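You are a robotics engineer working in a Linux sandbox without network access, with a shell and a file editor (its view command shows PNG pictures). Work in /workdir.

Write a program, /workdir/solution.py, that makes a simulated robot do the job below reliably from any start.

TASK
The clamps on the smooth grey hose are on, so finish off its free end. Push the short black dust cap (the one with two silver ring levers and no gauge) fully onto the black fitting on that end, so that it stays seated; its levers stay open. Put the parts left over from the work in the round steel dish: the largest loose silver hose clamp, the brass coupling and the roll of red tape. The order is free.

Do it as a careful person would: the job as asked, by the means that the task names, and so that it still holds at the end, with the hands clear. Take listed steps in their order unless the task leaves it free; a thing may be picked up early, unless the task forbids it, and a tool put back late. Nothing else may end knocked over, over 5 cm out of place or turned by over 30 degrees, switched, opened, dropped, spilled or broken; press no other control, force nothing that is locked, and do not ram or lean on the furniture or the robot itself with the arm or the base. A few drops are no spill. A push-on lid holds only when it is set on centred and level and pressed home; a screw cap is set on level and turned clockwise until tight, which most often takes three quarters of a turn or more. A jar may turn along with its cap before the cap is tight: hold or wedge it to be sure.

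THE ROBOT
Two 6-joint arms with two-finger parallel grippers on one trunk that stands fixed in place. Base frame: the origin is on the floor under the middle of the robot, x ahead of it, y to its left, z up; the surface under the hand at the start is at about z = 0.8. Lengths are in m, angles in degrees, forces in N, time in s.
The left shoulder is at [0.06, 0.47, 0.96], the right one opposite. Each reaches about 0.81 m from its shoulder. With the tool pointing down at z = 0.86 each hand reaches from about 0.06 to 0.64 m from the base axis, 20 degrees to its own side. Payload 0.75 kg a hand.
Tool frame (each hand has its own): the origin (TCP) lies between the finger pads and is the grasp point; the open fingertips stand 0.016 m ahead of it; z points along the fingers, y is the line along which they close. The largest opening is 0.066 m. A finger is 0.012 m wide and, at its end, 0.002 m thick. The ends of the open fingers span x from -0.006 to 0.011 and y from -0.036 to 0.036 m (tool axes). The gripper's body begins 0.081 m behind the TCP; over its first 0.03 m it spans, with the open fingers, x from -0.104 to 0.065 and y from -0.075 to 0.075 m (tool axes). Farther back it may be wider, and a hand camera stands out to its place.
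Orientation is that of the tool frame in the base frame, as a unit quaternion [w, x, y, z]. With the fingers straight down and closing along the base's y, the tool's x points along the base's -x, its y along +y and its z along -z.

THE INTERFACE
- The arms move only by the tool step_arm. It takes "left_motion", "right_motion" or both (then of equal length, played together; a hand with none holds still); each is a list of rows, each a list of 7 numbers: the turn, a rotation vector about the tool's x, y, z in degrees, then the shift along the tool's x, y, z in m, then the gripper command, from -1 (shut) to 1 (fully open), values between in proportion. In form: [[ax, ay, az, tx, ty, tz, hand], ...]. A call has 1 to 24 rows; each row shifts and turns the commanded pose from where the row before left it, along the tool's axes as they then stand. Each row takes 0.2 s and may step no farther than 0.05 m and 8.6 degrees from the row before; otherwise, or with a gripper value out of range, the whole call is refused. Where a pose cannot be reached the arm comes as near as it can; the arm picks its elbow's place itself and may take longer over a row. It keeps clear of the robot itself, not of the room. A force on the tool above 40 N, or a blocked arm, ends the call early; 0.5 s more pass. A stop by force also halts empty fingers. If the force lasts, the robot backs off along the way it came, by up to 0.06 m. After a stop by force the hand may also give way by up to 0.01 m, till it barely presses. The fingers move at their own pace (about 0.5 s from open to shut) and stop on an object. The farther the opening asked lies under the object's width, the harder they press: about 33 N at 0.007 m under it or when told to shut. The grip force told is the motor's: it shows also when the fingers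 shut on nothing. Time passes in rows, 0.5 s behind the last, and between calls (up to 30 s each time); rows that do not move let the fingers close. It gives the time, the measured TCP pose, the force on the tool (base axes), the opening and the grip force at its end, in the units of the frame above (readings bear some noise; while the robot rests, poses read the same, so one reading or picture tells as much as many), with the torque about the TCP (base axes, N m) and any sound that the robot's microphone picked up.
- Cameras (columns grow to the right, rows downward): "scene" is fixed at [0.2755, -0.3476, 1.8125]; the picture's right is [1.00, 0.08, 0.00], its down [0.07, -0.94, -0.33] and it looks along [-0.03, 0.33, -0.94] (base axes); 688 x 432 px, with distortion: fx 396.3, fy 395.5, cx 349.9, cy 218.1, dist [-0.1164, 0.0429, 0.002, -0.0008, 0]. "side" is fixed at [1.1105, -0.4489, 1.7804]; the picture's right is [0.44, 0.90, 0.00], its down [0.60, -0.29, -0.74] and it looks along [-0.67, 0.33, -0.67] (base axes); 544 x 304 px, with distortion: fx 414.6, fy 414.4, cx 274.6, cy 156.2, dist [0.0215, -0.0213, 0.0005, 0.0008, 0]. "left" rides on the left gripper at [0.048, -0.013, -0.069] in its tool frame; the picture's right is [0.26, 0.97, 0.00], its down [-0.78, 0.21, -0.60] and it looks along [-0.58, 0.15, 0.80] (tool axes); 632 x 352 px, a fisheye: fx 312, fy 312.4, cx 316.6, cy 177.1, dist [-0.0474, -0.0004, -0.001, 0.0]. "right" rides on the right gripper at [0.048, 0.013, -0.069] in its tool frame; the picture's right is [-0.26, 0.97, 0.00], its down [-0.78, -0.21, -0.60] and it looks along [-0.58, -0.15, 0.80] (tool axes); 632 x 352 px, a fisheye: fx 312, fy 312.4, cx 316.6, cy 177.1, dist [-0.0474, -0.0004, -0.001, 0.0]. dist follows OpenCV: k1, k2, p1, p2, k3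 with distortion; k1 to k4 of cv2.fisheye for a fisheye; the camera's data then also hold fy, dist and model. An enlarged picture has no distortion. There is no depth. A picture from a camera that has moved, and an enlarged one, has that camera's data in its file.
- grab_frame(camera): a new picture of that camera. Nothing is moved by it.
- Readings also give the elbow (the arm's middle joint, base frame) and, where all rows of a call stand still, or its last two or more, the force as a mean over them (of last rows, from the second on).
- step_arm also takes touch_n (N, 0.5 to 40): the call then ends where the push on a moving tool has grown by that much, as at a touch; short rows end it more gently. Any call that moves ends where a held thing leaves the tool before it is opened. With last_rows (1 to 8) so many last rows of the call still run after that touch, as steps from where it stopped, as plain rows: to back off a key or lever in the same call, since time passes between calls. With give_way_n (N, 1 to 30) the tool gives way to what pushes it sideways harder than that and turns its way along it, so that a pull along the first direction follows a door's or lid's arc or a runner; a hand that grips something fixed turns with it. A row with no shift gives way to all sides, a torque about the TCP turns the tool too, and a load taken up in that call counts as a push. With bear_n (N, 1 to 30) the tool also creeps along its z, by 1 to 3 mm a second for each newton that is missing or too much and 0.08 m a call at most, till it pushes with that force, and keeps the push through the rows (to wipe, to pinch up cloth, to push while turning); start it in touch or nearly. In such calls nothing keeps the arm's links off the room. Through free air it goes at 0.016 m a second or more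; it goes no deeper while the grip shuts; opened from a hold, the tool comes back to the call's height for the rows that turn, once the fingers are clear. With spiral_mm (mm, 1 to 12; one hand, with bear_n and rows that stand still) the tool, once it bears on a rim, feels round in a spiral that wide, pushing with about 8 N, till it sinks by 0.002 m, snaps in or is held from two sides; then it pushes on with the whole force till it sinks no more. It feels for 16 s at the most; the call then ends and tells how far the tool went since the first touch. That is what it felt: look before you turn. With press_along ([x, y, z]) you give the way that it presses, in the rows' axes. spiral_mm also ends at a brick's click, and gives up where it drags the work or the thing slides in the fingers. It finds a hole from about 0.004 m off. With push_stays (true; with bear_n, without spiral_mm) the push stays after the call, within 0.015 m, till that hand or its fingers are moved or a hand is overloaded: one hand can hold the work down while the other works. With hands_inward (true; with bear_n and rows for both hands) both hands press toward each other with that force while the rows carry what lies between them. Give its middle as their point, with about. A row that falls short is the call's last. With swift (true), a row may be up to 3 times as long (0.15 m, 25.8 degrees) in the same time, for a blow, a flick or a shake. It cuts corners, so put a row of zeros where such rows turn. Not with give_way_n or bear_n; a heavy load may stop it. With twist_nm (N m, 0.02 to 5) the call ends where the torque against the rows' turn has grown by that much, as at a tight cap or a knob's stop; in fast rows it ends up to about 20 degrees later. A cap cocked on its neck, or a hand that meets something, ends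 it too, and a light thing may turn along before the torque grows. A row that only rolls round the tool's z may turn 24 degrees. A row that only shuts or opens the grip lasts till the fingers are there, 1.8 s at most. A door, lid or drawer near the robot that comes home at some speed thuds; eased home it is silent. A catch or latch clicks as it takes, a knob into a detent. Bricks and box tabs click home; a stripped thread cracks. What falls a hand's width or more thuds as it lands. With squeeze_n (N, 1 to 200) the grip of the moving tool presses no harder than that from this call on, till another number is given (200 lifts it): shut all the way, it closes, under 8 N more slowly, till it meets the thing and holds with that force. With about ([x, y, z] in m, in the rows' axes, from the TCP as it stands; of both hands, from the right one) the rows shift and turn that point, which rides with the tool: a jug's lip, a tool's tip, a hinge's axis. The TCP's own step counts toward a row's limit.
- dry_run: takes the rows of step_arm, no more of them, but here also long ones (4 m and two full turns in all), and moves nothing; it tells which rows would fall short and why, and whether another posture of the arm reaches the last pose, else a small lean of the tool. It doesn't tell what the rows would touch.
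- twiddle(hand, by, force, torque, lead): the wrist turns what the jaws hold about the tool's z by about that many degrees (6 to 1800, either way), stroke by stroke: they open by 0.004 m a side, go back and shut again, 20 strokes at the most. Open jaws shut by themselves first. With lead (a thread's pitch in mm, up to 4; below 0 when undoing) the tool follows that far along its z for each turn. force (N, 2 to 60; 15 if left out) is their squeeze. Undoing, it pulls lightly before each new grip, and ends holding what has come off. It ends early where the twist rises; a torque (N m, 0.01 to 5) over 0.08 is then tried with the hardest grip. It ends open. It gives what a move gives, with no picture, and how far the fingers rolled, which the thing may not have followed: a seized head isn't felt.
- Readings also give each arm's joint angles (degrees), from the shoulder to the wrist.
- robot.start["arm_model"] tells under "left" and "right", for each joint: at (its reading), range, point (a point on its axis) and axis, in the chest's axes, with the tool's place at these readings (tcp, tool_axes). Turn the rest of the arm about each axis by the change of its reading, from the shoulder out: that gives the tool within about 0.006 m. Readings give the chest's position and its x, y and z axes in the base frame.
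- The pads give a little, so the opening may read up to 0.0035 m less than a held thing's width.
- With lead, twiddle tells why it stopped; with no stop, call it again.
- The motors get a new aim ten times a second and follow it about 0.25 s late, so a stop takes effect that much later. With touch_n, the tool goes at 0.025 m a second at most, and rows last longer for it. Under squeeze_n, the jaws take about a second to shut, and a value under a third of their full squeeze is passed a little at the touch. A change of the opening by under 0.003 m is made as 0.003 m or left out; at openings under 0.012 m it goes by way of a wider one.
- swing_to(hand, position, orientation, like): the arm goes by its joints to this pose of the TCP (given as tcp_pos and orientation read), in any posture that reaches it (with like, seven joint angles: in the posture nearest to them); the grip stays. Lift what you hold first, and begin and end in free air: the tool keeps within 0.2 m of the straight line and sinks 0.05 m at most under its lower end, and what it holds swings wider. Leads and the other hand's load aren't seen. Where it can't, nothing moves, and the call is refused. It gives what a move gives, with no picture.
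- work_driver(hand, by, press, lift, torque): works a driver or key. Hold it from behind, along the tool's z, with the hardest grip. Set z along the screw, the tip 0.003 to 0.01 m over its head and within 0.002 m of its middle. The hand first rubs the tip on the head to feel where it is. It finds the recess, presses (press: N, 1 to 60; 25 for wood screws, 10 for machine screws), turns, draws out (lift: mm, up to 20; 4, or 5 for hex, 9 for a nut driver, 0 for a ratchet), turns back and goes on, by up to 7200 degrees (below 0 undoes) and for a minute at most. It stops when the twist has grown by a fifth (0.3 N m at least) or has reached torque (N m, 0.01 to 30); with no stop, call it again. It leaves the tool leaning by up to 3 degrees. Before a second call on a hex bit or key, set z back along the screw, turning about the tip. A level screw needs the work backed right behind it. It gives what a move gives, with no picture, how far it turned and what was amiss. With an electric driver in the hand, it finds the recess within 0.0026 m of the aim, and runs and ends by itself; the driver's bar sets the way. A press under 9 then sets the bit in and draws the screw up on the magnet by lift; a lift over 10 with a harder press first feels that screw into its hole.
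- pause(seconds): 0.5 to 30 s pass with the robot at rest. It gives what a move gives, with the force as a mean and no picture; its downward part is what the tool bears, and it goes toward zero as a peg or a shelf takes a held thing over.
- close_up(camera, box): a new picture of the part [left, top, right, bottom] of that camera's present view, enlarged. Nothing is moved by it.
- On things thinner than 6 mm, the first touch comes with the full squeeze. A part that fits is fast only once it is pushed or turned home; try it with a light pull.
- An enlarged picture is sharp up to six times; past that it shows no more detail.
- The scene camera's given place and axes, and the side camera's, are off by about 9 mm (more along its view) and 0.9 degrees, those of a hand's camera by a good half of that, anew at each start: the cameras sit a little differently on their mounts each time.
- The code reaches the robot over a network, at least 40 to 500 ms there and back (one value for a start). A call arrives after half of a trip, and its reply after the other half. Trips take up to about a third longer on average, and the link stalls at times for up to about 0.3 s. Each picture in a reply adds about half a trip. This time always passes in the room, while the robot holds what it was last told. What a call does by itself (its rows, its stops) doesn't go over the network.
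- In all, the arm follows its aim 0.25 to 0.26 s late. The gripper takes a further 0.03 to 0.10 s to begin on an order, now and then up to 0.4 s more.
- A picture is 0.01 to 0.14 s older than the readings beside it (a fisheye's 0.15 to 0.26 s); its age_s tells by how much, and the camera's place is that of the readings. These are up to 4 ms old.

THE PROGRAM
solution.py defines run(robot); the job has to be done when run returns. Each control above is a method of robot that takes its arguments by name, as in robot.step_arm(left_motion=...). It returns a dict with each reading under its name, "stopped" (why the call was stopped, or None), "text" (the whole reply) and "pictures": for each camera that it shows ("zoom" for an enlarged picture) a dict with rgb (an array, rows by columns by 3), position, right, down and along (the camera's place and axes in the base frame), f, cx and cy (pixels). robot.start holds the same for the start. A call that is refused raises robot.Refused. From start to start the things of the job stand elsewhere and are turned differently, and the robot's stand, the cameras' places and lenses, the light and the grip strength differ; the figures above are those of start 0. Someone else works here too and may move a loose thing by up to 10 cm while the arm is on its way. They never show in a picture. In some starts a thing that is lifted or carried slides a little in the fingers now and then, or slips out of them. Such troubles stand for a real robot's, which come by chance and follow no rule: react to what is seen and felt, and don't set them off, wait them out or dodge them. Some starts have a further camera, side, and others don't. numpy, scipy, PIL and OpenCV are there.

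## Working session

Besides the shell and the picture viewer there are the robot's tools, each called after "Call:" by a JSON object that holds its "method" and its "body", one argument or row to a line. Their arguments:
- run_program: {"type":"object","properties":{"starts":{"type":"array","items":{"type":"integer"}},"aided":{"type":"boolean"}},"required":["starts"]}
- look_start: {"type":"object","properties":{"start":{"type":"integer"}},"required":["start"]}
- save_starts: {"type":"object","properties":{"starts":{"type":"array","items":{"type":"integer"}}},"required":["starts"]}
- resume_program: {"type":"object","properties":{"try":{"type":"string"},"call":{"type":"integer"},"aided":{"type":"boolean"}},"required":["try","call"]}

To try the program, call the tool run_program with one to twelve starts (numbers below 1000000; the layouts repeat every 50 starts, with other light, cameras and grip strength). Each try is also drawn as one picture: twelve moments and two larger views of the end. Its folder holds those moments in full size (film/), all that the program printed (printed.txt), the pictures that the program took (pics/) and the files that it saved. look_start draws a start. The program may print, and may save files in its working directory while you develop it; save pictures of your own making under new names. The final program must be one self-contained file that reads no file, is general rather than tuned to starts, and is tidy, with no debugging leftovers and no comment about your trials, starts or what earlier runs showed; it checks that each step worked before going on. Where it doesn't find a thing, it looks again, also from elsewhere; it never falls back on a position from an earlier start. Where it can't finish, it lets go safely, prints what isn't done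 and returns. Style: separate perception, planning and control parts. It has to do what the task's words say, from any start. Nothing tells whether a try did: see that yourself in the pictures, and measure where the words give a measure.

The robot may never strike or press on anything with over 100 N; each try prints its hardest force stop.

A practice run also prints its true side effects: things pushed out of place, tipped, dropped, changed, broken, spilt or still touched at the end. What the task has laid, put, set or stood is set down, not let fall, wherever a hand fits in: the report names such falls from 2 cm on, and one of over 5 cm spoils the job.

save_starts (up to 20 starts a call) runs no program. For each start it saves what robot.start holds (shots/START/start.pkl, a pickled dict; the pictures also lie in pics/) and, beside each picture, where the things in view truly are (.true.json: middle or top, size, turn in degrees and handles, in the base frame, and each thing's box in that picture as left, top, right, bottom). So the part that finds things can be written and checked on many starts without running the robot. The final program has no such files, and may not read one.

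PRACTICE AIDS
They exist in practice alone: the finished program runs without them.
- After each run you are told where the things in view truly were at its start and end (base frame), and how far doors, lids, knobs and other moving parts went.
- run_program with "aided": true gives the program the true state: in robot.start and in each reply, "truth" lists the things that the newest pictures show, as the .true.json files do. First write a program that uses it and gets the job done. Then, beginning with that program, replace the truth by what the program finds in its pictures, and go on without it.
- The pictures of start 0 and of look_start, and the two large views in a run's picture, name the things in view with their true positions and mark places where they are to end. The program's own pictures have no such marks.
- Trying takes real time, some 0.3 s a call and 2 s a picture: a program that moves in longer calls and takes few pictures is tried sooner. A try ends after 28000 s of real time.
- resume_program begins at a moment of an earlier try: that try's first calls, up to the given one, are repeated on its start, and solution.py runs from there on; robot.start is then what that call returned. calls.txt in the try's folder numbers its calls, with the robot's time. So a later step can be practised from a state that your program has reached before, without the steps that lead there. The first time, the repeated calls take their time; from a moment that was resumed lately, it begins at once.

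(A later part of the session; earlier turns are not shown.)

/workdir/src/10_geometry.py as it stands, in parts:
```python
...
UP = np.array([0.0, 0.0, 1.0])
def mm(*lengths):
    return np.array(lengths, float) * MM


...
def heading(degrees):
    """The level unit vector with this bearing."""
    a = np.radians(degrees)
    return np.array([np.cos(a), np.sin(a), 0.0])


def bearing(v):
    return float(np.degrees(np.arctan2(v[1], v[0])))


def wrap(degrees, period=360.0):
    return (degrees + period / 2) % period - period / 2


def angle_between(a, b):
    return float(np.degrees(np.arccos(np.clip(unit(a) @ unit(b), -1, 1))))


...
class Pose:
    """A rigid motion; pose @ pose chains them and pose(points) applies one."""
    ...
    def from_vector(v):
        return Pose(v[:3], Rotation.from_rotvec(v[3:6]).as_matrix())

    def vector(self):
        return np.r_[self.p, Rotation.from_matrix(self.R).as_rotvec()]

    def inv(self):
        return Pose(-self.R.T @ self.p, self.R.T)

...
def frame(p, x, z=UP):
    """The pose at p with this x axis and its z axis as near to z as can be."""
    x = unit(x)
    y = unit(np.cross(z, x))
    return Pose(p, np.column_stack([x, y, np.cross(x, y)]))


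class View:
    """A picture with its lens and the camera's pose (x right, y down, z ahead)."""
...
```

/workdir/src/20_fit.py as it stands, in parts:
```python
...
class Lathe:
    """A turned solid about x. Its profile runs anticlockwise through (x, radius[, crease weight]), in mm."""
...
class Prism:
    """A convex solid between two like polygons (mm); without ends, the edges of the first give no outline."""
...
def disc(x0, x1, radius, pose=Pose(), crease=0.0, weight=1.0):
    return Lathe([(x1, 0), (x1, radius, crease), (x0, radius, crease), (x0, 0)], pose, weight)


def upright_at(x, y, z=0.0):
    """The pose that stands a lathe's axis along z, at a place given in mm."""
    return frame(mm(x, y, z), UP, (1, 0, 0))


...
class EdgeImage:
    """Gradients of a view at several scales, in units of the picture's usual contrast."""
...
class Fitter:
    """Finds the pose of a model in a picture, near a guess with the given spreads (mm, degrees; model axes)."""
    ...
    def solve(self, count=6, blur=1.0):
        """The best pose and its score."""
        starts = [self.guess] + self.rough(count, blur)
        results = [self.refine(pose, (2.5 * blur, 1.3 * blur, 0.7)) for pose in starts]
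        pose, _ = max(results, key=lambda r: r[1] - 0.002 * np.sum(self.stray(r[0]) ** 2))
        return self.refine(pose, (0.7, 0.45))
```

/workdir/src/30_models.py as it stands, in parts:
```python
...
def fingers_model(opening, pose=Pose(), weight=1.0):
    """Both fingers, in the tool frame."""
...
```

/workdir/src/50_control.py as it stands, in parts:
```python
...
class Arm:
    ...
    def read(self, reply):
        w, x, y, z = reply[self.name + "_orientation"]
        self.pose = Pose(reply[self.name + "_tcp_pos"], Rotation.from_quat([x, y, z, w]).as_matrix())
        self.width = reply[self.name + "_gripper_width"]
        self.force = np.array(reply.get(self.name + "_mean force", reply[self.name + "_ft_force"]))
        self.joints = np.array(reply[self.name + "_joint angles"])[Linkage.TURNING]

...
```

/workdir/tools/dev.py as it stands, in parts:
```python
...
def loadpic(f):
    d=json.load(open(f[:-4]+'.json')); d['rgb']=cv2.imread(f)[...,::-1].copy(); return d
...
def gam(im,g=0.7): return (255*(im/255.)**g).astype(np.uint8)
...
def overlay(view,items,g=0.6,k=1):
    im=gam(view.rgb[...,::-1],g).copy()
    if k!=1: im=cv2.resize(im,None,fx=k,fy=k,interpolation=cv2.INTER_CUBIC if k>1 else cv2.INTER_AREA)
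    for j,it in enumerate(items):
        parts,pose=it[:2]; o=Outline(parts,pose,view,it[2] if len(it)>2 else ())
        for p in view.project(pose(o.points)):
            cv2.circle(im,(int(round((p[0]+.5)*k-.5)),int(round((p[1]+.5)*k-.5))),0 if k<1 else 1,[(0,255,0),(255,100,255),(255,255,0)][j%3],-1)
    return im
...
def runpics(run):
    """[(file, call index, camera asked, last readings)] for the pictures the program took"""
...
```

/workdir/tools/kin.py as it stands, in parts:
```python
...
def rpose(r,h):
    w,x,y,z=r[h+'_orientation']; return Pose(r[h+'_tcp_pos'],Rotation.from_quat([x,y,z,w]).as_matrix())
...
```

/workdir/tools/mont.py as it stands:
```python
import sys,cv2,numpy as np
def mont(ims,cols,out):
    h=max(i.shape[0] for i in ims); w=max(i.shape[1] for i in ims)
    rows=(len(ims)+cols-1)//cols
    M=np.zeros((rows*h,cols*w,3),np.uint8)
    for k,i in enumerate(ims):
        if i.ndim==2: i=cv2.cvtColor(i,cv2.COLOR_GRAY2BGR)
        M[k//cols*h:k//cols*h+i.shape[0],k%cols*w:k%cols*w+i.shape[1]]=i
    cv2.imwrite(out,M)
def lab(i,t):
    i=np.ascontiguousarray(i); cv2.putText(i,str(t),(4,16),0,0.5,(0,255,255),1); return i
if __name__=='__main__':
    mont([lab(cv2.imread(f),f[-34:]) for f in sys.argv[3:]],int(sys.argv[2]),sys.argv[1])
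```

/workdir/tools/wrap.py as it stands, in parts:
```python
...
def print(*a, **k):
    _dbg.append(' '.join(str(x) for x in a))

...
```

Call:
{"method": "run_program", "body": {
  "starts": [1,6,8,20,23,36],
  "aided": true
}}

```text
start 1: the program ran to its end; ended at 28 s after 27 calls; force stops 1, the hardest at 40 N; side effects: none; picture: runs/018_start1/film.png
truly, at the start (base frame, m): wide hose clamp middle [0.396, 0.135, 0.805], turned 11.0 degrees; steel parts dish middle [0.344, 0.273, 0.821], turned -71.0 degrees; cam adapter middle [0.478, -0.231, 0.817], turned -132.0 degrees; brass coupling middle [0.273, 0.064, 0.814], turned -123.0 degrees; insulating tape middle [0.304, -0.171, 0.809], turned 28.0 degrees; dust cap first cam lever middle [0.341, 0.064, 0.818], turned to 125.0 degrees (shut 0.0, open 125.0); dust cap second cam lever middle [0.341, -0.004, 0.818], turned to 125.0 degrees (shut 0.0, open 125.0); wide clamp screw middle [0.414, 0.151, 0.805], turned to -0.0 degrees (shut 0.0, open 720.0); dust cap middle [0.369, 0.03, 0.818], turned 90.0 degrees; rear clamp screw middle [0.484, -0.259, 0.827], turned to 0.0 degrees (shut 0.0, open 1980.0); nut driver middle [0.528, 0.072, 0.816], turned 94.0 degrees; gauge coupler first cam lever middle [0.509, 0.291, 0.818], turned to 0.0 degrees (shut 0.0, open 125.0); test valve lever middle [0.516, 0.365, 0.845], turned to 0.0 degrees (shut 0.0, open 90.0); outlet hose middle [0.608, -0.218, 0.847]; gauge coupler middle [0.532, 0.34, 0.827], turned -177.0 degrees; gauge coupler second cam lever middle [0.56, 0.293, 0.818], turned to 0.0 degrees (shut 0.0, open 125.0)
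truly, at the end (base frame, m): wide hose clamp middle [0.396, 0.135, 0.805], turned 11.0 degrees; steel parts dish middle [0.344, 0.273, 0.821], turned -71.0 degrees; cam adapter middle [0.478, -0.231, 0.817], turned -132.0 degrees; brass coupling middle [0.273, 0.064, 0.814], turned -123.0 degrees; insulating tape middle [0.304, -0.171, 0.809], turned 28.0 degrees; wide clamp screw middle [0.414, 0.151, 0.805], turned to -0.0 degrees (shut 0.0, open 720.0); gauge coupler first cam lever middle [0.509, 0.291, 0.818], turned to 0.0 degrees (shut 0.0, open 125.0); test valve lever middle [0.516, 0.365, 0.845], turned to 0.0 degrees (shut 0.0, open 90.0); gauge coupler middle [0.532, 0.34, 0.827], turned -177.0 degrees; dust cap first cam lever middle [0.341, 0.064, 0.818], turned to 125.0 degrees (shut 0.0, open 125.0); gauge coupler second cam lever middle [0.56, 0.293, 0.818], turned to 0.0 degrees (shut 0.0, open 125.0); dust cap middle [0.369, 0.03, 0.818], turned 90.0 degrees; nut driver middle [0.528, 0.072, 0.816], turned 94.0 degrees; dust cap second cam lever middle [0.341, -0.004, 0.818], turned to 125.0 degrees (shut 0.0, open 125.0); hose clamp middle [0.622, 0.41, 0.809], turned -170.0 degrees; clamp tray middle [0.65, 0.415, 0.815], turned 90.0 degrees
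truly, parts that move: dust cap first cam lever turns from 0 (shut) to 125 (open) degrees: 125 at the start, 125 to 125 on the way, 125 at the end; dust cap second cam lever turns from 0 (shut) to 125 (open) degrees: 125 at the start, 125 to 125 on the way, 125 at the end; wide clamp screw turns from 0 (shut) to 720 (open) degrees: -0 at the start, -0 to -0 on the way, -0 at the end; rear clamp screw turns from 0 (shut) to 1980 (open) degrees: 0 at the start, 0 to 0 on the way, 0 at the end; gauge coupler first cam lever turns from 0 (shut) to 125 (open) degrees: 0 at the start, 0 to 0 on the way, 0 at the end; test valve lever turns from 0 (shut) to 90 (open) degrees: 0 at the start, 0 to 0 on the way, 0 at the end; gauge coupler second cam lever turns from 0 (shut) to 125 (open) degrees: 0 at the start, 0 to 0 on the way, 0 at the end; pump rocker switch turns from -12 (shut) to 12 (open) degrees: -12 at the start, -12 to -12 on the way, -12 at the end

start 6: the program ran to its end; ended at 34 s after 27 calls; force stops 0; side effects: none; picture: runs/018_start6/film.png
truly, at the start (base frame, m): wide hose clamp middle [0.441, -0.014, 0.805], turned 96.0 degrees; steel parts dish middle [0.35, 0.23, 0.821], turned 90.0 degrees; cam adapter middle [0.478, -0.281, 0.817], turned -132.0 degrees; brass coupling middle [0.259, -0.011, 0.814], turned 72.0 degrees; insulating tape middle [0.328, -0.105, 0.809], turned -157.0 degrees; dust cap first cam lever middle [0.341, 0.014, 0.818], turned to 125.0 degrees (shut 0.0, open 125.0); dust cap middle [0.369, -0.02, 0.818], turned 90.0 degrees; dust cap second cam lever middle [0.341, -0.054, 0.818], turned to 125.0 degrees (shut 0.0, open 125.0); wide clamp screw middle [0.426, 0.005, 0.805], turned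 to -0.0 degrees (shut 0.0, open 720.0); nut driver middle [0.528, 0.022, 0.816], turned 94.0 degrees; gauge coupler first cam lever middle [0.509, 0.241, 0.818], turned to 0.0 degrees (shut 0.0, open 125.0); rear clamp screw middle [0.484, -0.309, 0.827], turned to 0.0 degrees (shut 0.0, open 1980.0); test valve lever middle [0.516, 0.315, 0.845], turned to 0.0 degrees (shut 0.0, open 90.0); gauge coupler middle [0.532, 0.29, 0.827], turned -177.0 degrees; gauge coupler second cam lever middle [0.56, 0.243, 0.818], turned to 0.0 degrees (shut 0.0, open 125.0); outlet hose middle [0.608, -0.268, 0.847]
truly, at the end (base frame, m): wide hose clamp middle [0.441, -0.014, 0.805], turned 96.0 degrees; steel parts dish middle [0.35, 0.23, 0.821], turned 90.0 degrees; cam adapter middle [0.478, -0.281, 0.817], turned -132.0 degrees; brass coupling middle [0.305, 0.074, 0.814], turned 78.0 degrees; insulating tape middle [0.328, -0.105, 0.809], turned -157.0 degrees; test valve lever middle [0.516, 0.315, 0.845], turned to 0.0 degrees (shut 0.0, open 90.0); gauge coupler first cam lever middle [0.509, 0.241, 0.818], turned to 0.0 degrees (shut 0.0, open 125.0); gauge coupler middle [0.532, 0.29, 0.827], turned -177.0 degrees; gauge coupler second cam lever middle [0.56, 0.243, 0.818], turned to 0.0 degrees (shut 0.0, open 125.0); dust cap first cam lever middle [0.341, 0.014, 0.818], turned to 125.0 degrees (shut 0.0, open 125.0); wide clamp screw middle [0.426, 0.005, 0.805], turned to -0.0 degrees (shut 0.0, open 720.0); nut driver middle [0.528, 0.022, 0.816], turned 94.0 degrees; dust cap middle [0.369, -0.02, 0.818], turned 90.0 degrees; rear clamp screw middle [0.484, -0.309, 0.827], turned to 0.0 degrees (shut 0.0, open 1980.0); dust cap second cam lever middle [0.341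, -0.054, 0.818], turned to 125.0 degrees (shut 0.0, open 125.0); hose clamp middle [0.622, 0.36, 0.809], turned -170.0 degrees
truly, parts that move: dust cap first cam lever turns from 0 (shut) to 125 (open) degrees: 125 at the start, 125 to 125 on the way, 125 at the end; dust cap second cam lever turns from 0 (shut) to 125 (open) degrees: 125 at the start, 125 to 125 on the way, 125 at the end; wide clamp screw turns from 0 (shut) to 720 (open) degrees: -0 at the start, -0 to -0 on the way, -0 at the end; gauge coupler first cam lever turns from 0 (shut) to 125 (open) degrees: 0 at the start, 0 to 0 on the way, 0 at the end; rear clamp screw turns from 0 (shut) to 1980 (open) degrees: 0 at the start, 0 to 0 on the way, 0 at the end; test valve lever turns from 0 (shut) to 90 (open) degrees: 0 at the start, 0 to 0 on the way, 0 at the end; gauge coupler second cam lever turns from 0 (shut) to 125 (open) degrees: 0 at the start, 0 to 0 on the way, 0 at the end; pump rocker switch turns from -12 (shut) to 12 (open) degrees: -12 at the start, -12 to -12 on the way, -12 at the end

start 8: the program ran to its end; ended at 25 s after 27 calls; force stops 0; side effects: none; picture: runs/018_start8/film.png
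truly, at the start (base frame, m): wide hose clamp middle [0.494, 0.014, 0.805], turned -133.0 degrees; steel parts dish middle [0.4, 0.23, 0.821], turned 90.0 degrees; cam adapter middle [0.528, -0.281, 0.817], turned -132.0 degrees; brass coupling middle [0.301, 0.096, 0.814], turned -51.0 degrees; insulating tape middle [0.344, -0.214, 0.809], turned 38.0 degrees; dust cap second cam lever middle [0.391, -0.054, 0.818], turned to 125.0 degrees (shut 0.0, open 125.0); dust cap first cam lever middle [0.391, 0.014, 0.818], turned to 125.0 degrees (shut 0.0, open 125.0); dust cap middle [0.419, -0.02, 0.818], turned 90.0 degrees; nut driver middle [0.578, 0.022, 0.816], turned 94.0 degrees; gauge coupler first cam lever middle [0.559, 0.241, 0.818], turned to 0.0 degrees (shut 0.0, open 125.0); outlet hose middle [0.658, -0.268, 0.847]; test valve lever middle [0.566, 0.315, 0.845], turned to 0.0 degrees (shut 0.0, open 90.0); gauge coupler middle [0.582, 0.29, 0.827], turned -177.0 degrees; gauge coupler second cam lever middle [0.61, 0.243, 0.818], turned to 0.0 degrees (shut 0.0, open 125.0); timber offcut middle [0.69, -0.264, 0.818], turned 90.0 degrees
truly, at the end (base frame, m): wide hose clamp middle [0.494, 0.014, 0.805], turned -133.0 degrees; steel parts dish middle [0.4, 0.23, 0.821], turned 90.0 degrees; cam adapter middle [0.528, -0.281, 0.817], turned -132.0 degrees; brass coupling middle [0.301, 0.096, 0.814], turned -51.0 degrees; insulating tape middle [0.344, -0.214, 0.809], turned 38.0 degrees; gauge coupler first cam lever middle [0.559, 0.241, 0.818], turned to 0.0 degrees (shut 0.0, open 125.0); test valve lever middle [0.566, 0.315, 0.845], turned to 0.0 degrees (shut 0.0, open 90.0); gauge coupler middle [0.582, 0.29, 0.827], turned -177.0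 degrees; dust cap first cam lever middle [0.391, 0.014, 0.818], turned to 125.0 degrees (shut 0.0, open 125.0); gauge coupler second cam lever middle [0.61, 0.243, 0.818], turned to 0.0 degrees (shut 0.0, open 125.0); dust cap middle [0.419, -0.02, 0.818], turned 90.0 degrees; nut driver middle [0.578, 0.022, 0.816], turned 94.0 degrees; wide clamp screw middle [0.489, -0.009, 0.805], turned to -0.0 degrees (shut 0.0, open 720.0); dust cap second cam lever middle [0.391, -0.054, 0.818], turned to 125.0 degrees (shut 0.0, open 125.0); hose clamp middle [0.672, 0.36, 0.809], turned -170.0 degrees; clamp tray middle [0.7, 0.365, 0.815], turned 90.0 degrees
truly, parts that move: dust cap second cam lever turns from 0 (shut) to 125 (open) degrees: 125 at the start, 125 to 125 on the way, 125 at the end; dust cap first cam lever turns from 0 (shut) to 125 (open) degrees: 125 at the start, 125 to 125 on the way, 125 at the end; gauge coupler first cam lever turns from 0 (shut) to 125 (open) degrees: 0 at the start, 0 to 0 on the way, 0 at the end; test valve lever turns from 0 (shut) to 90 (open) degrees: 0 at the start, 0 to 0 on the way, 0 at the end; gauge coupler second cam lever turns from 0 (shut) to 125 (open) degrees: 0 at the start, 0 to 0 on the way, 0 at the end; pump rocker switch turns from -12 (shut) to 12 (open) degrees: -12 at the start, -12 to -12 on the way, -12 at the end; battery isolator knob turns from 0 (shut) to 90 (open) degrees: 0 at the start, 0 to 0 on the way, 0 at the end; rear clamp screw turns from 0 (shut) to 1980 (open) degrees: 0 at the start, 0 to 0 on the way, 0 at the end

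start 20: the program ran to its end; ended at 27 s after 27 calls; force stops 0; side effects: none; picture: runs/018_start20/film.png
truly, at the start (base frame, m): wide hose clamp middle [0.495, 0.054, 0.805], turned 121.0 degrees; steel parts dish middle [0.425, 0.18, 0.821], turned -90.0 degrees; cam adapter middle [0.528, -0.33, 0.817], turned -132.0 degrees; brass coupling middle [0.339, 0.038, 0.814], turned -91.0 degrees; insulating tape middle [0.337, -0.259, 0.809], turned -6.0 degrees; dust cap first cam lever middle [0.391, -0.035, 0.818], turned to 125.0 degrees (shut 0.0, open 125.0); wide clamp screw middle [0.474, 0.065, 0.805], turned to -0.0 degrees (shut 0.0, open 720.0); dust cap middle [0.419, -0.07, 0.818], turned 90.0 degrees; dust cap second cam lever middle [0.391, -0.104, 0.818], turned to 125.0 degrees (shut 0.0, open 125.0); gauge coupler first cam lever middle [0.559, 0.191, 0.818], turned to 0.0 degrees (shut 0.0, open 125.0); test valve lever middle [0.566, 0.265, 0.845], turned to 0.0 degrees (shut 0.0, open 90.0); nut driver middle [0.578, -0.028, 0.816], turned 94.0 degrees; gauge coupler middle [0.582, 0.24, 0.827], turned -177.0 degrees; gauge coupler second cam lever middle [0.61, 0.193, 0.818], turned to 0.0 degrees (shut 0.0, open 125.0); hose clamp middle [0.672, 0.311, 0.809], turned -170.0 degrees
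truly, at the end (base frame, m): wide hose clamp middle [0.495, 0.054, 0.805], turned 121.0 degrees; steel parts dish middle [0.425, 0.18, 0.821], turned -90.0 degrees; cam adapter middle [0.528, -0.33, 0.817], turned -132.0 degrees; brass coupling middle [0.339, 0.038, 0.814], turned -91.0 degrees; insulating tape middle [0.337, -0.259, 0.809], turned -6.0 degrees; test valve lever middle [0.566, 0.265, 0.845], turned to 0.0 degrees (shut 0.0, open 90.0); gauge coupler first cam lever middle [0.559, 0.191, 0.818], turned to 0.0 degrees (shut 0.0, open 125.0); wide clamp screw middle [0.474, 0.065, 0.805], turned to -0.0 degrees (shut 0.0, open 720.0); gauge coupler middle [0.582, 0.24, 0.827], turned -177.0 degrees; gauge coupler second cam lever middle [0.61, 0.193, 0.818], turned to 0.0 degrees (shut 0.0, open 125.0); dust cap first cam lever middle [0.391, -0.035, 0.818], turned to 125.0 degrees (shut 0.0, open 125.0); nut driver middle [0.578, -0.028, 0.816], turned 94.0 degrees; dust cap middle [0.419, -0.07, 0.818], turned 90.0 degrees; hose clamp middle [0.672, 0.311, 0.809], turned -170.0 degrees; dust cap second cam lever middle [0.391, -0.104, 0.818], turned to 125.0 degrees (shut 0.0, open 125.0); clamp tray middle [0.7, 0.315, 0.815], turned 90.0 degrees
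truly, parts that move: dust cap first cam lever turns from 0 (shut) to 125 (open) degrees: 125 at the start, 125 to 125 on the way, 125 at the end; wide clamp screw turns from 0 (shut) to 720 (open) degrees: -0 at the start, -0 to -0 on the way, -0 at the end; dust cap second cam lever turns from 0 (shut) to 125 (open) degrees: 125 at the start, 125 to 125 on the way, 125 at the end; gauge coupler first cam lever turns from 0 (shut) to 125 (open) degrees: 0 at the start, 0 to 0 on the way, 0 at the end; test valve lever turns from 0 (shut) to 90 (open) degrees: 0 at the start, 0 to 0 on the way, 0 at the end; gauge coupler second cam lever turns from 0 (shut) to 125 (open) degrees: 0 at the start, 0 to 0 on the way, 0 at the end; pump rocker switch turns from -12 (shut) to 12 (open) degrees: -12 at the start, -12 to -12 on the way, -12 at the end; battery isolator knob turns from 0 (shut) to 90 (open) degrees: 0 at the start, 0 to 0 on the way, 0 at the end

start 23: the program ran to its end; ended at 31 s after 27 calls; force stops 0; side effects: none; picture: runs/018_start23/film.png
truly, at the start (base frame, m): wide hose clamp middle [0.433, 0.163, 0.805], turned 10.0 degrees; steel parts dish middle [0.404, 0.34, 0.821], turned -158.0 degrees; cam adapter middle [0.528, -0.231, 0.817], turned -132.0 degrees; brass coupling middle [0.359, 0.122, 0.814], turned 56.0 degrees; insulating tape middle [0.353, -0.081, 0.809], turned -14.0 degrees; dust cap second cam lever middle [0.391, -0.004, 0.818], turned to 125.0 degrees (shut 0.0, open 125.0); dust cap middle [0.419, 0.03, 0.818], turned 90.0 degrees; dust cap first cam lever middle [0.391, 0.064, 0.818], turned to 125.0 degrees (shut 0.0, open 125.0); rear clamp screw middle [0.534, -0.259, 0.827],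 turned to 0.0 degrees (shut 0.0, open 1980.0); nut driver middle [0.578, 0.072, 0.816], turned 94.0 degrees; gauge coupler first cam lever middle [0.559, 0.291, 0.818], turned to 0.0 degrees (shut 0.0, open 125.0); outlet hose middle [0.658, -0.218, 0.847]; test valve lever middle [0.566, 0.365, 0.845], turned to 0.0 degrees (shut 0.0, open 90.0); gauge coupler middle [0.582, 0.34, 0.827], turned -177.0 degrees; gauge coupler second cam lever middle [0.61, 0.293, 0.818], turned to 0.0 degrees (shut 0.0, open 125.0); timber offcut middle [0.69, -0.214, 0.818], turned 90.0 degrees
truly, at the end (base frame, m): wide hose clamp middle [0.433, 0.163, 0.805], turned 10.0 degrees; steel parts dish middle [0.404, 0.34, 0.821], turned -158.0 degrees; cam adapter middle [0.528, -0.231, 0.817], turned -132.0 degrees; brass coupling middle [0.359, 0.122, 0.814], turned 56.0 degrees; insulating tape middle [0.353, -0.081, 0.809], turned -14.0 degrees; test valve lever middle [0.566, 0.365, 0.845], turned to 0.0 degrees (shut 0.0, open 90.0); wide clamp screw middle [0.451, 0.178, 0.805], turned to -0.0 degrees (shut 0.0, open 720.0); gauge coupler first cam lever middle [0.559, 0.291, 0.818], turned to 0.0 degrees (shut 0.0, open 125.0); gauge coupler middle [0.582, 0.34, 0.827], turned -177.0 degrees; gauge coupler second cam lever middle [0.61, 0.293, 0.818], turned to 0.0 degrees (shut 0.0, open 125.0); dust cap first cam lever middle [0.391, 0.064, 0.818], turned to 125.0 degrees (shut 0.0, open 125.0); spare clamp screw middle [0.66, 0.396, 0.809], turned to 0.0 degrees (shut 0.0, open 720.0); nut driver middle [0.578, 0.072, 0.816], turned 94.0 degrees; hose clamp middle [0.672, 0.41, 0.809], turned -170.0 degrees; dust cap middle [0.419, 0.03, 0.818], turned 90.0 degrees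; clamp tray middle [0.7, 0.415, 0.815], turned 90.0 degrees
truly, parts that move: dust cap second cam lever turns from 0 (shut) to 125 (open) degrees: 125 at the start, 125 to 125 on the way, 125 at the end; dust cap first cam lever turns from 0 (shut) to 125 (open) degrees: 125 at the start, 125 to 125 on the way, 125 at the end; rear clamp screw turns from 0 (shut) to 1980 (open) degrees: 0 at the start, 0 to 0 on the way, 0 at the end; gauge coupler first cam lever turns from 0 (shut) to 125 (open) degrees: 0 at the start, 0 to 0 on the way, 0 at the end; test valve lever turns from 0 (shut) to 90 (open) degrees: 0 at the start, 0 to 0 on the way, 0 at the end; gauge coupler second cam lever turns from 0 (shut) to 125 (open) degrees: 0 at the start, 0 to 0 on the way, 0 at the end; pump rocker switch turns from -12 (shut) to 12 (open) degrees: -12 at the start, -12 to -12 on the way, -12 at the end; spare clamp screw turns from 0 (shut) to 720 (open) degrees: 0 at the start, 0 to 0 on the way, 0 at the end

start 36: the program ran to its end; ended at 32 s after 27 calls; force stops 0; side effects: none; picture: runs/018_start36/film.png
truly, at the start (base frame, m): wide hose clamp middle [0.373, 0.044, 0.805], turned -104.0 degrees; steel parts dish middle [0.354, 0.214, 0.821], turned 75.0 degrees; cam adapter middle [0.478, -0.331, 0.817], turned -132.0 degrees; brass coupling middle [0.257, -0.018, 0.814], turned 66.0 degrees; insulating tape middle [0.28, -0.193, 0.809], turned 67.0 degrees; wide clamp screw middle [0.38, 0.021, 0.805], turned to -0.0 degrees (shut 0.0, open 720.0); dust cap first cam lever middle [0.341, -0.036, 0.818], turned to 125.0 degrees (shut 0.0, open 125.0); dust cap middle [0.369, -0.07, 0.818], turned 90.0 degrees; dust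 cap second cam lever middle [0.341, -0.104, 0.818], turned to 125.0 degrees (shut 0.0, open 125.0); gauge coupler first cam lever middle [0.509, 0.191, 0.818], turned to 0.0 degrees (shut 0.0, open 125.0); nut driver middle [0.528, -0.028, 0.816], turned 94.0 degrees; test valve lever middle [0.516, 0.265, 0.845], turned to 0.0 degrees (shut 0.0, open 90.0); gauge coupler middle [0.532, 0.24, 0.827], turned -177.0 degrees; gauge coupler second cam lever middle [0.56, 0.193, 0.818], turned to 0.0 degrees (shut 0.0, open 125.0); rear clamp screw middle [0.484, -0.359, 0.827], turned to 0.0 degrees (shut 0.0, open 1980.0); outlet hose middle [0.608, -0.318, 0.847]
truly, at the end (base frame, m): wide hose clamp middle [0.373, 0.044, 0.805], turned -104.0 degrees; steel parts dish middle [0.354, 0.214, 0.821], turned 75.0 degrees; cam adapter middle [0.478, -0.331, 0.817], turned -132.0 degrees; brass coupling middle [0.257, -0.018, 0.814], turned 66.0 degrees; insulating tape middle [0.28, -0.193, 0.809], turned 67.0 degrees; test valve lever middle [0.516, 0.265, 0.845], turned to 0.0 degrees (shut 0.0, open 90.0); gauge coupler first cam lever middle [0.509, 0.191, 0.818], turned to 0.0 degrees (shut 0.0, open 125.0); gauge coupler middle [0.532, 0.24, 0.827], turned -177.0 degrees; wide clamp screw middle [0.38, 0.021, 0.805], turned to -0.0 degrees (shut 0.0, open 720.0); gauge coupler second cam lever middle [0.56, 0.193, 0.818], turned to 0.0 degrees (shut 0.0, open 125.0); dust cap first cam lever middle [0.341, -0.036, 0.818], turned to 125.0 degrees (shut 0.0, open 125.0); nut driver middle [0.528, -0.028, 0.816], turned 94.0 degrees; hose clamp middle [0.622, 0.31, 0.809], turned -170.0 degrees; dust cap middle [0.369, -0.07, 0.818], turned 90.0 degrees; clamp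 tray middle [0.65, 0.315, 0.815], turned 90.0 degrees; dust cap second cam lever middle [0.341, -0.104, 0.818], turned to 125.0 degrees (shut 0.0, open 125.0)
truly, parts that move: wide clamp screw turns from 0 (shut) to 720 (open) degrees: -0 at the start, -0 to -0 on the way, -0 at the end; dust cap first cam lever turns from 0 (shut) to 125 (open) degrees: 125 at the start, 125 to 125 on the way, 125 at the end; dust cap second cam lever turns from 0 (shut) to 125 (open) degrees: 125 at the start, 125 to 125 on the way, 125 at the end; gauge coupler first cam lever turns from 0 (shut) to 125 (open) degrees: 0 at the start, 0 to 0 on the way, 0 at the end; test valve lever turns from 0 (shut) to 90 (open) degrees: 0 at the start, 0 to 0 on the way, 0 at the end; gauge coupler second cam lever turns from 0 (shut) to 125 (open) degrees: 0 at the start, 0 to 0 on the way, 0 at the end; rear clamp screw turns from 0 (shut) to 1980 (open) degrees: 0 at the start, 0 to 0 on the way, 0 at the end; pump rocker switch turns from -12 (shut) to 12 (open) degrees: -12 at the start, -12 to -12 on the way, -12 at the end
```

```bash
cd /workdir; grep -h -A1 stopped runs/018_start1/dbg.txt | cut -c1-400; cat > /tmp/a.py <<'E'
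exec(open('/workdir/tools/dev.py').read())
L=pickle.load(open('runs/018_start1/log.pkl','rb'))
for i,(n,k,r) in enumerate(L):
    if n=='step_arm': print(i,[ (m[0],len(v)) for m,v in k.items() if 'motion' in m],np.round(r['left_tcp_pos'],2),np.round(r['right_tcp_pos'],2),np.round(r['left_ft_force']),np.round(r['right_ft_force']),bool(r['stopped']))
fs=[]
for s in (1,20):
    run=f'runs/018_start{s}'
    T,tags,me=pickle.load(open(glob.glob(run+'/**/info.pkl',recursive=True)[0],'rb'))
    P={i:f for f,i,c,_ in runpics(run)}
    fs+=[P[i] for n,i in tags if 'zoom' in n]
    if s==1: fs+=[P[i] for n,i in tags if 'dish' in n]
    else: fs+=[P[i] for n,i in tags if 'dish' in n]
print(fs, cv2.imread(fs[0]).shape)
ims=[cv2.imread(f) for f in fs]; ims=[cv2.resize(gam(im,0.8),(int(460*im.shape[1]/max(im.shape)),int(460*im.shape[0]/max(im.shape)))) for im in ims]
ims=[cv2.copyMakeBorder(im,0,460-im.shape[0],0,460-im.shape[1],cv2.BORDER_CONSTANT) for im in ims]
mont(ims,4,'v/a.png')
E
python3 /tmp/a.py
```

```text
   [13] step_arm stopped in row 4 (right hand): the force on the tool passed its limit at 40 N (the reading ['stops so far: 1, the hardest at 40 N', 'stopped in row 4 (right hand): the force on the tool passed its limit at 40 N (the readings are from after the stop); the commanded pose is now the me']
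3 [('l', 9), ('r', 9)] [0.29 0.5  1.03] [ 0.29 -0.5   1.03] [11.  1.  4.] [12. -0.  2.] False
8 [('r', 7)] [0.29 0.5  1.03] [ 0.27 -0.21  0.93] [10.  0.  3.] [-6. -8. -1.] False
10 [('r', 3)] [0.29 0.5  1.03] [ 0.29 -0.19  0.86] [11.  1.  3.] [-7. -8.  2.] False
12 [('r', 3)] [0.29 0.5  1.03] [ 0.27 -0.21  0.92] [12. -1.  4.] [ 8.  8. -4.] False
13 [('r', 4)] [0.29 0.5  1.03] [ 0.43 -0.25  0.94] [-1. -0. -1.] [10.  6.  2.] True
15 [('r', 7)] [0.29 0.5  1.03] [ 0.29 -0.5   1.03] [-1. -0.  0.] [11. -1.  3.] False
16 [('l', 10)] [0.25 0.11 0.93] [ 0.29 -0.5   1.03] [-6. 12. -2.] [12. -0.  3.] False
18 [('l', 3)] [0.27 0.09 0.86] [ 0.29 -0.5   1.03] [-6. 12.  1.] [12. -1.  3.] False
20 [('l', 3)] [0.25 0.11 0.92] [ 0.29 -0.5   1.03] [  7. -12.  -2.] [11. -1.  3.] False
21 [('l', 3)] [0.36 0.17 0.92] [ 0.29 -0.5   1.03] [-10.  11.  -2.] [12. -0.  3.] False
23 [('l', 3)] [0.38 0.15 0.85] [ 0.29 -0.5   1.03] [-10.  10.   3.] [11. -1.  4.] False
25 [('l', 3)] [0.36 0.17 0.91] [ 0.29 -0.5   1.03] [ 10. -11.  -3.] [12. -0.  2.] False
26 [('l', 4)] [0.31 0.3  0.94] [ 0.29 -0.5   1.03] [10. -8. -1.] [11. -1.  3.] False
['runs/018_start1/pics/011_zoom.png', 'runs/018_start1/pics/021_zoom.png', 'runs/018_start1/pics/027_zoom.png', 'runs/018_start1/pics/030_left.png', 'runs/018_start20/pics/011_zoom.png', 'runs/018_start20/pics/021_zoom.png', 'runs/018_start20/pics/027_zoom.png', 'runs/018_start20/pics/030_left.png'] (632, 632, 3)
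```

View /workdir/v/a.png

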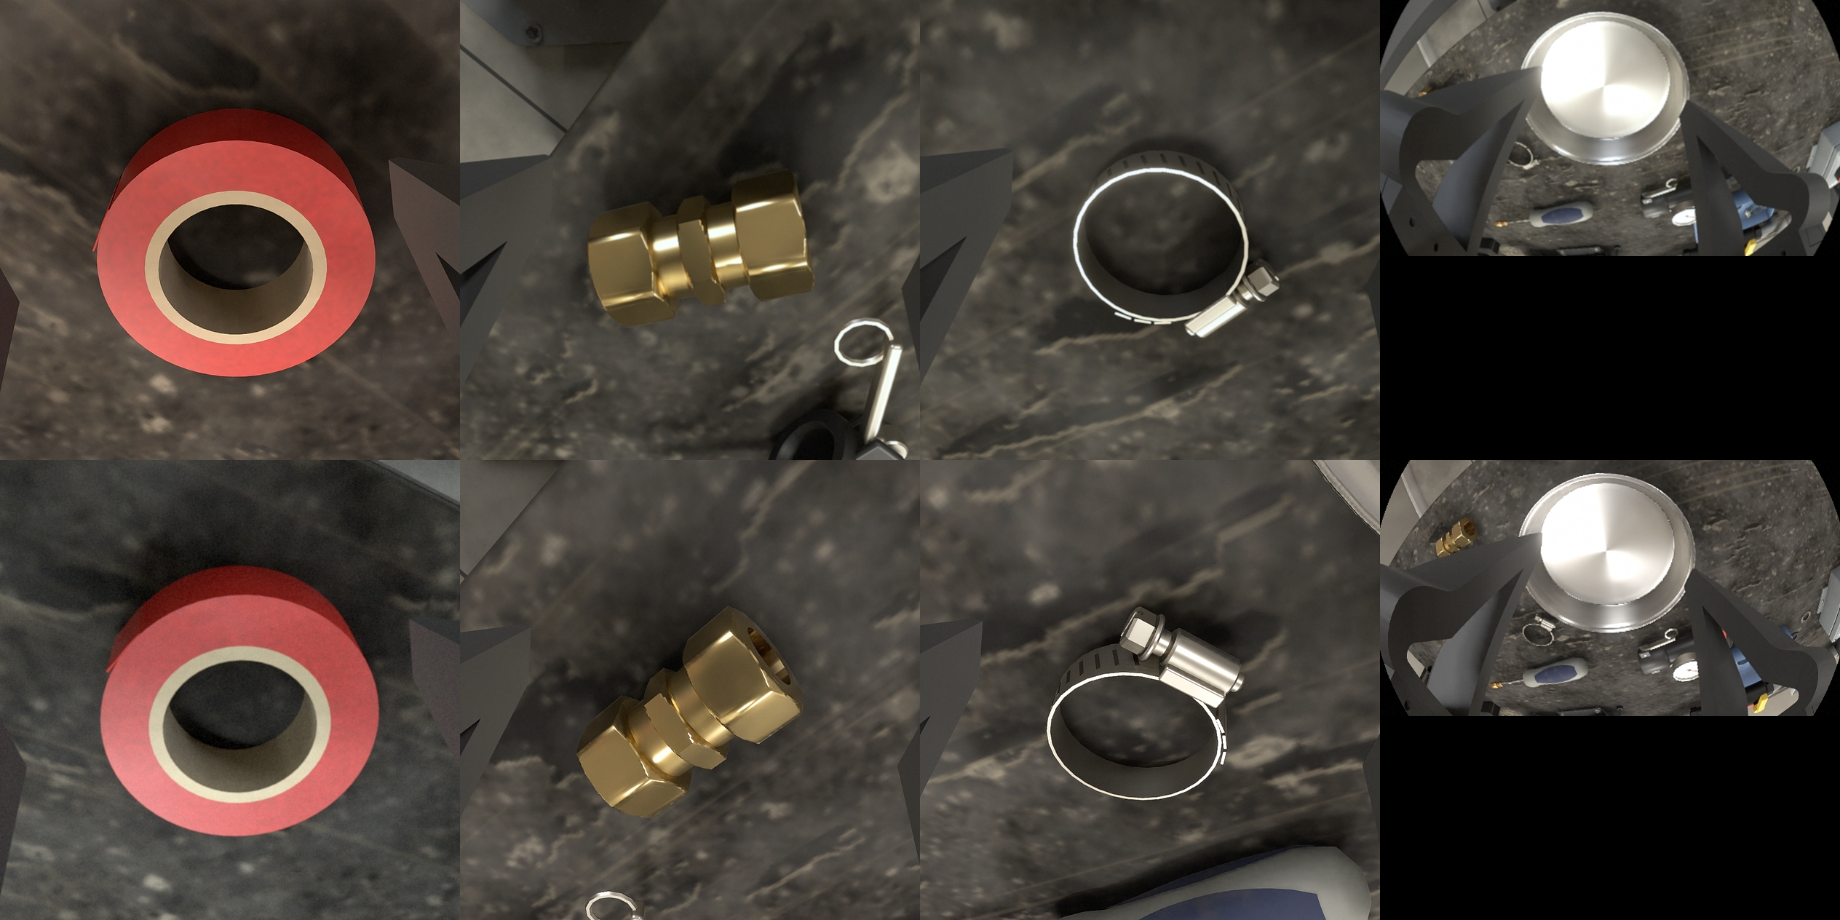

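```bash
cd /workdir; cat > /tmp/m.py <<'E'
exec(open('/workdir/tools/dev.py').read())
def hexagon(x,across): return [(x,across/3**.5*np.cos(a),across/3**.5*np.sin(a)) for a in np.radians(np.arange(0,360,60))]
def tape_model(R=31,c=20.2,h=17.1,H=19): return [Lathe([(H,h,1.0),(H,c,1.0),(H,R,0.8),(0,R),(0,h)],upright_at(0,0))]
def brass_model(L=26,n=11,w=10.3,m=3,ma=24,na=27):
    ax=Pose(mm(0,0,13.5))
    return [Prism(hexagon(a,s),hexagon(b,s),ax,crease=0.6) for a,b,s in ((-L,-n,na),(-m,m,ma),(n,L,na))]+[disc(-n,n,w,ax)]
def clamp_model(R=20,t=0.8,H=11,y=24,a=-8,b=8,r=4.6,c=13,d=19,r2=4.3):
    s=frame(mm(y,0,5.5),(0,1,0))
    return [Lathe([(H,R-t,1.0),(H,R,1.0),(0,R),(0,R-t)],upright_at(0,0)),disc(a,b,r,s,crease=0.5),disc(c,d,r2,s,crease=0.5)]
def dish_model(R=75,H=42,ri=72,f=60,z=2):
    return [Lathe([(H,ri,0.6),(H,R),(H-2,R),(0,f+1),(0,0),(z,0),(z,f,1.0)],upright_at(0,0))]
D={}
for s in (1,6,8,20,23,36):
    run=f'runs/018_start{s}'; L=pickle.load(open(run+'/log.pkl','rb'))
    T,tags,me=pickle.load(open(glob.glob(run+'/**/info.pkl',recursive=True)[0],'rb'))
    P={i:(f,c,r) for f,i,c,r in runpics(run)}
    for n,i in tags:
        f,c,r=P[i]; v=View(loadpic(f)); hp=rpose(r,c); v.pose=hp@Pose.from_vector(me[c]).inv()@hp.inv()@v.pose
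        TT={t['name']:t for t in L[i][2].get('truth',[])}; t=TT.get(n.replace(' zoom',''),T[n.replace(' zoom','')])
        D.setdefault(n,[]).append((s,v,[(p,hp) for p in fingers_model(r[c+'_gripper_width'])],t,TT,hp))
E
cat > /tmp/a.py <<'E'
exec(open('/tmp/m.py').read())
ims=[];F={}
for n,M in (('insulating tape zoom',tape_model()),('brass coupling zoom',brass_model()),('wide hose clamp zoom',clamp_model()),('steel parts dish',dish_model())):
    for s,v,fing,t,TT,hp in D[n]:
        c=np.array(t['centre']); c[2]=0.8; yaw=t.get('yaw',t.get('turn_deg',0))
        if not ims: print(t)
        if 'clamp' in n:
            yaw=t['yaw_deg'] if 'yaw_deg' in t else yaw
        best=None
        for dy in {'b':(0,90),'w':(0,45,90,135,180,225,270,315)}.get(n[0],(0,)):
            g=frame(c,heading(yaw+dy)); p,sc=Fitter(M,EdgeImage(v),g,(10,10,8,3,3,12),fing).solve(4,1.6 if n[0]!='s' else 3)
            if best is None or sc>best[1]: best=(p,sc,dy)
        p,sc,dy=best; F[n,s]=p.vector()
        print(n[:6],s,round(sc,2),np.round((p.p-c)*1000,1),round(wrap(bearing(p.R[:,0])-yaw)),round(angle_between(p.R[:,2],UP),1))
        im=overlay(v,[(M,p,fing)]); 
        if n[0]=='s': im=cv2.copyMakeBorder(im[:,140:492],0,0,0,0,0)
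        ims.append(cv2.resize(im,(310,310),interpolation=cv2.INTER_AREA))
mont(ims,6,'v/a.png'); pickle.dump(F,open('/tmp/F.pkl','wb'))
E
python3 /tmp/a.py
```

```text
{'name': 'insulating tape', 'centre': [0.304, -0.171, 0.809], 'size': [0.062, 0.062, 0.019], 'yaw': 28.0, 'tilt': 0, 'foot_top_z': [0.8, 0.819]}
insula 1 0.75 [0.1 3.4 1.2] 0 1.9
insula 6 0.79 [-0.9  8.2  1.3] 0 2.7
insula 8 0.79 [ 2.   5.5 -3.2] 0 2.0
insula 20 0.76 [ 3.5  3.4 -1.9] 1 1.4
insula 23 0.78 [0.2 2.6 1.2] -1 1.4
insula 36 0.77 [ 0.3 12.  -0.3] 0 3.0
brass  1 0.21 [ 4.2 -0.3 -4.1] -1 3.2
brass  6 0.0 [0. 0. 0.] 0 0.0
brass  8 0.16 [-2.9 -6.1 -4.6] -3 2.6
brass  20 0.21 [ 2.2 -4.7 -3.2] 0 1.2
brass  23 0.27 [-2.   2.8 -2.7] 2 1.5
brass  36 0.18 [ 2.3 -7.9 13.2] 116 2.6
wide h 1 0.62 [-1.8 -0.1  0.4] -9 1.4
wide h 6 0.59 [-2.  -6.3  4.2] -5 1.0
wide h 8 0.58 [3.  3.5 2.9] 0 3.2
wide h 20 0.59 [ 1.5 -5.8  3.3] -41 1.6
wide h 23 0.61 [-4.4  0.8  2.8] -38 0.9
wide h 36 0.57 [3.9 7.8 1. ] 2 1.9
steel  1 0.34 [-0.6  2.3  0.8] -1 4.8
steel  6 0.35 [ 3.  -3.1  0.6] 0 0.6
steel  8 0.36 [-11.1  -4.6   0.9] 0 4.2
steel  20 0.32 [-2.9  0.8  4.8] 2 2.6
steel  23 0.37 [-1.   1.2 -1. ] 0 1.1
steel  36 0.31 [ 1.1  5.  -0.1] 0 4.3
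```

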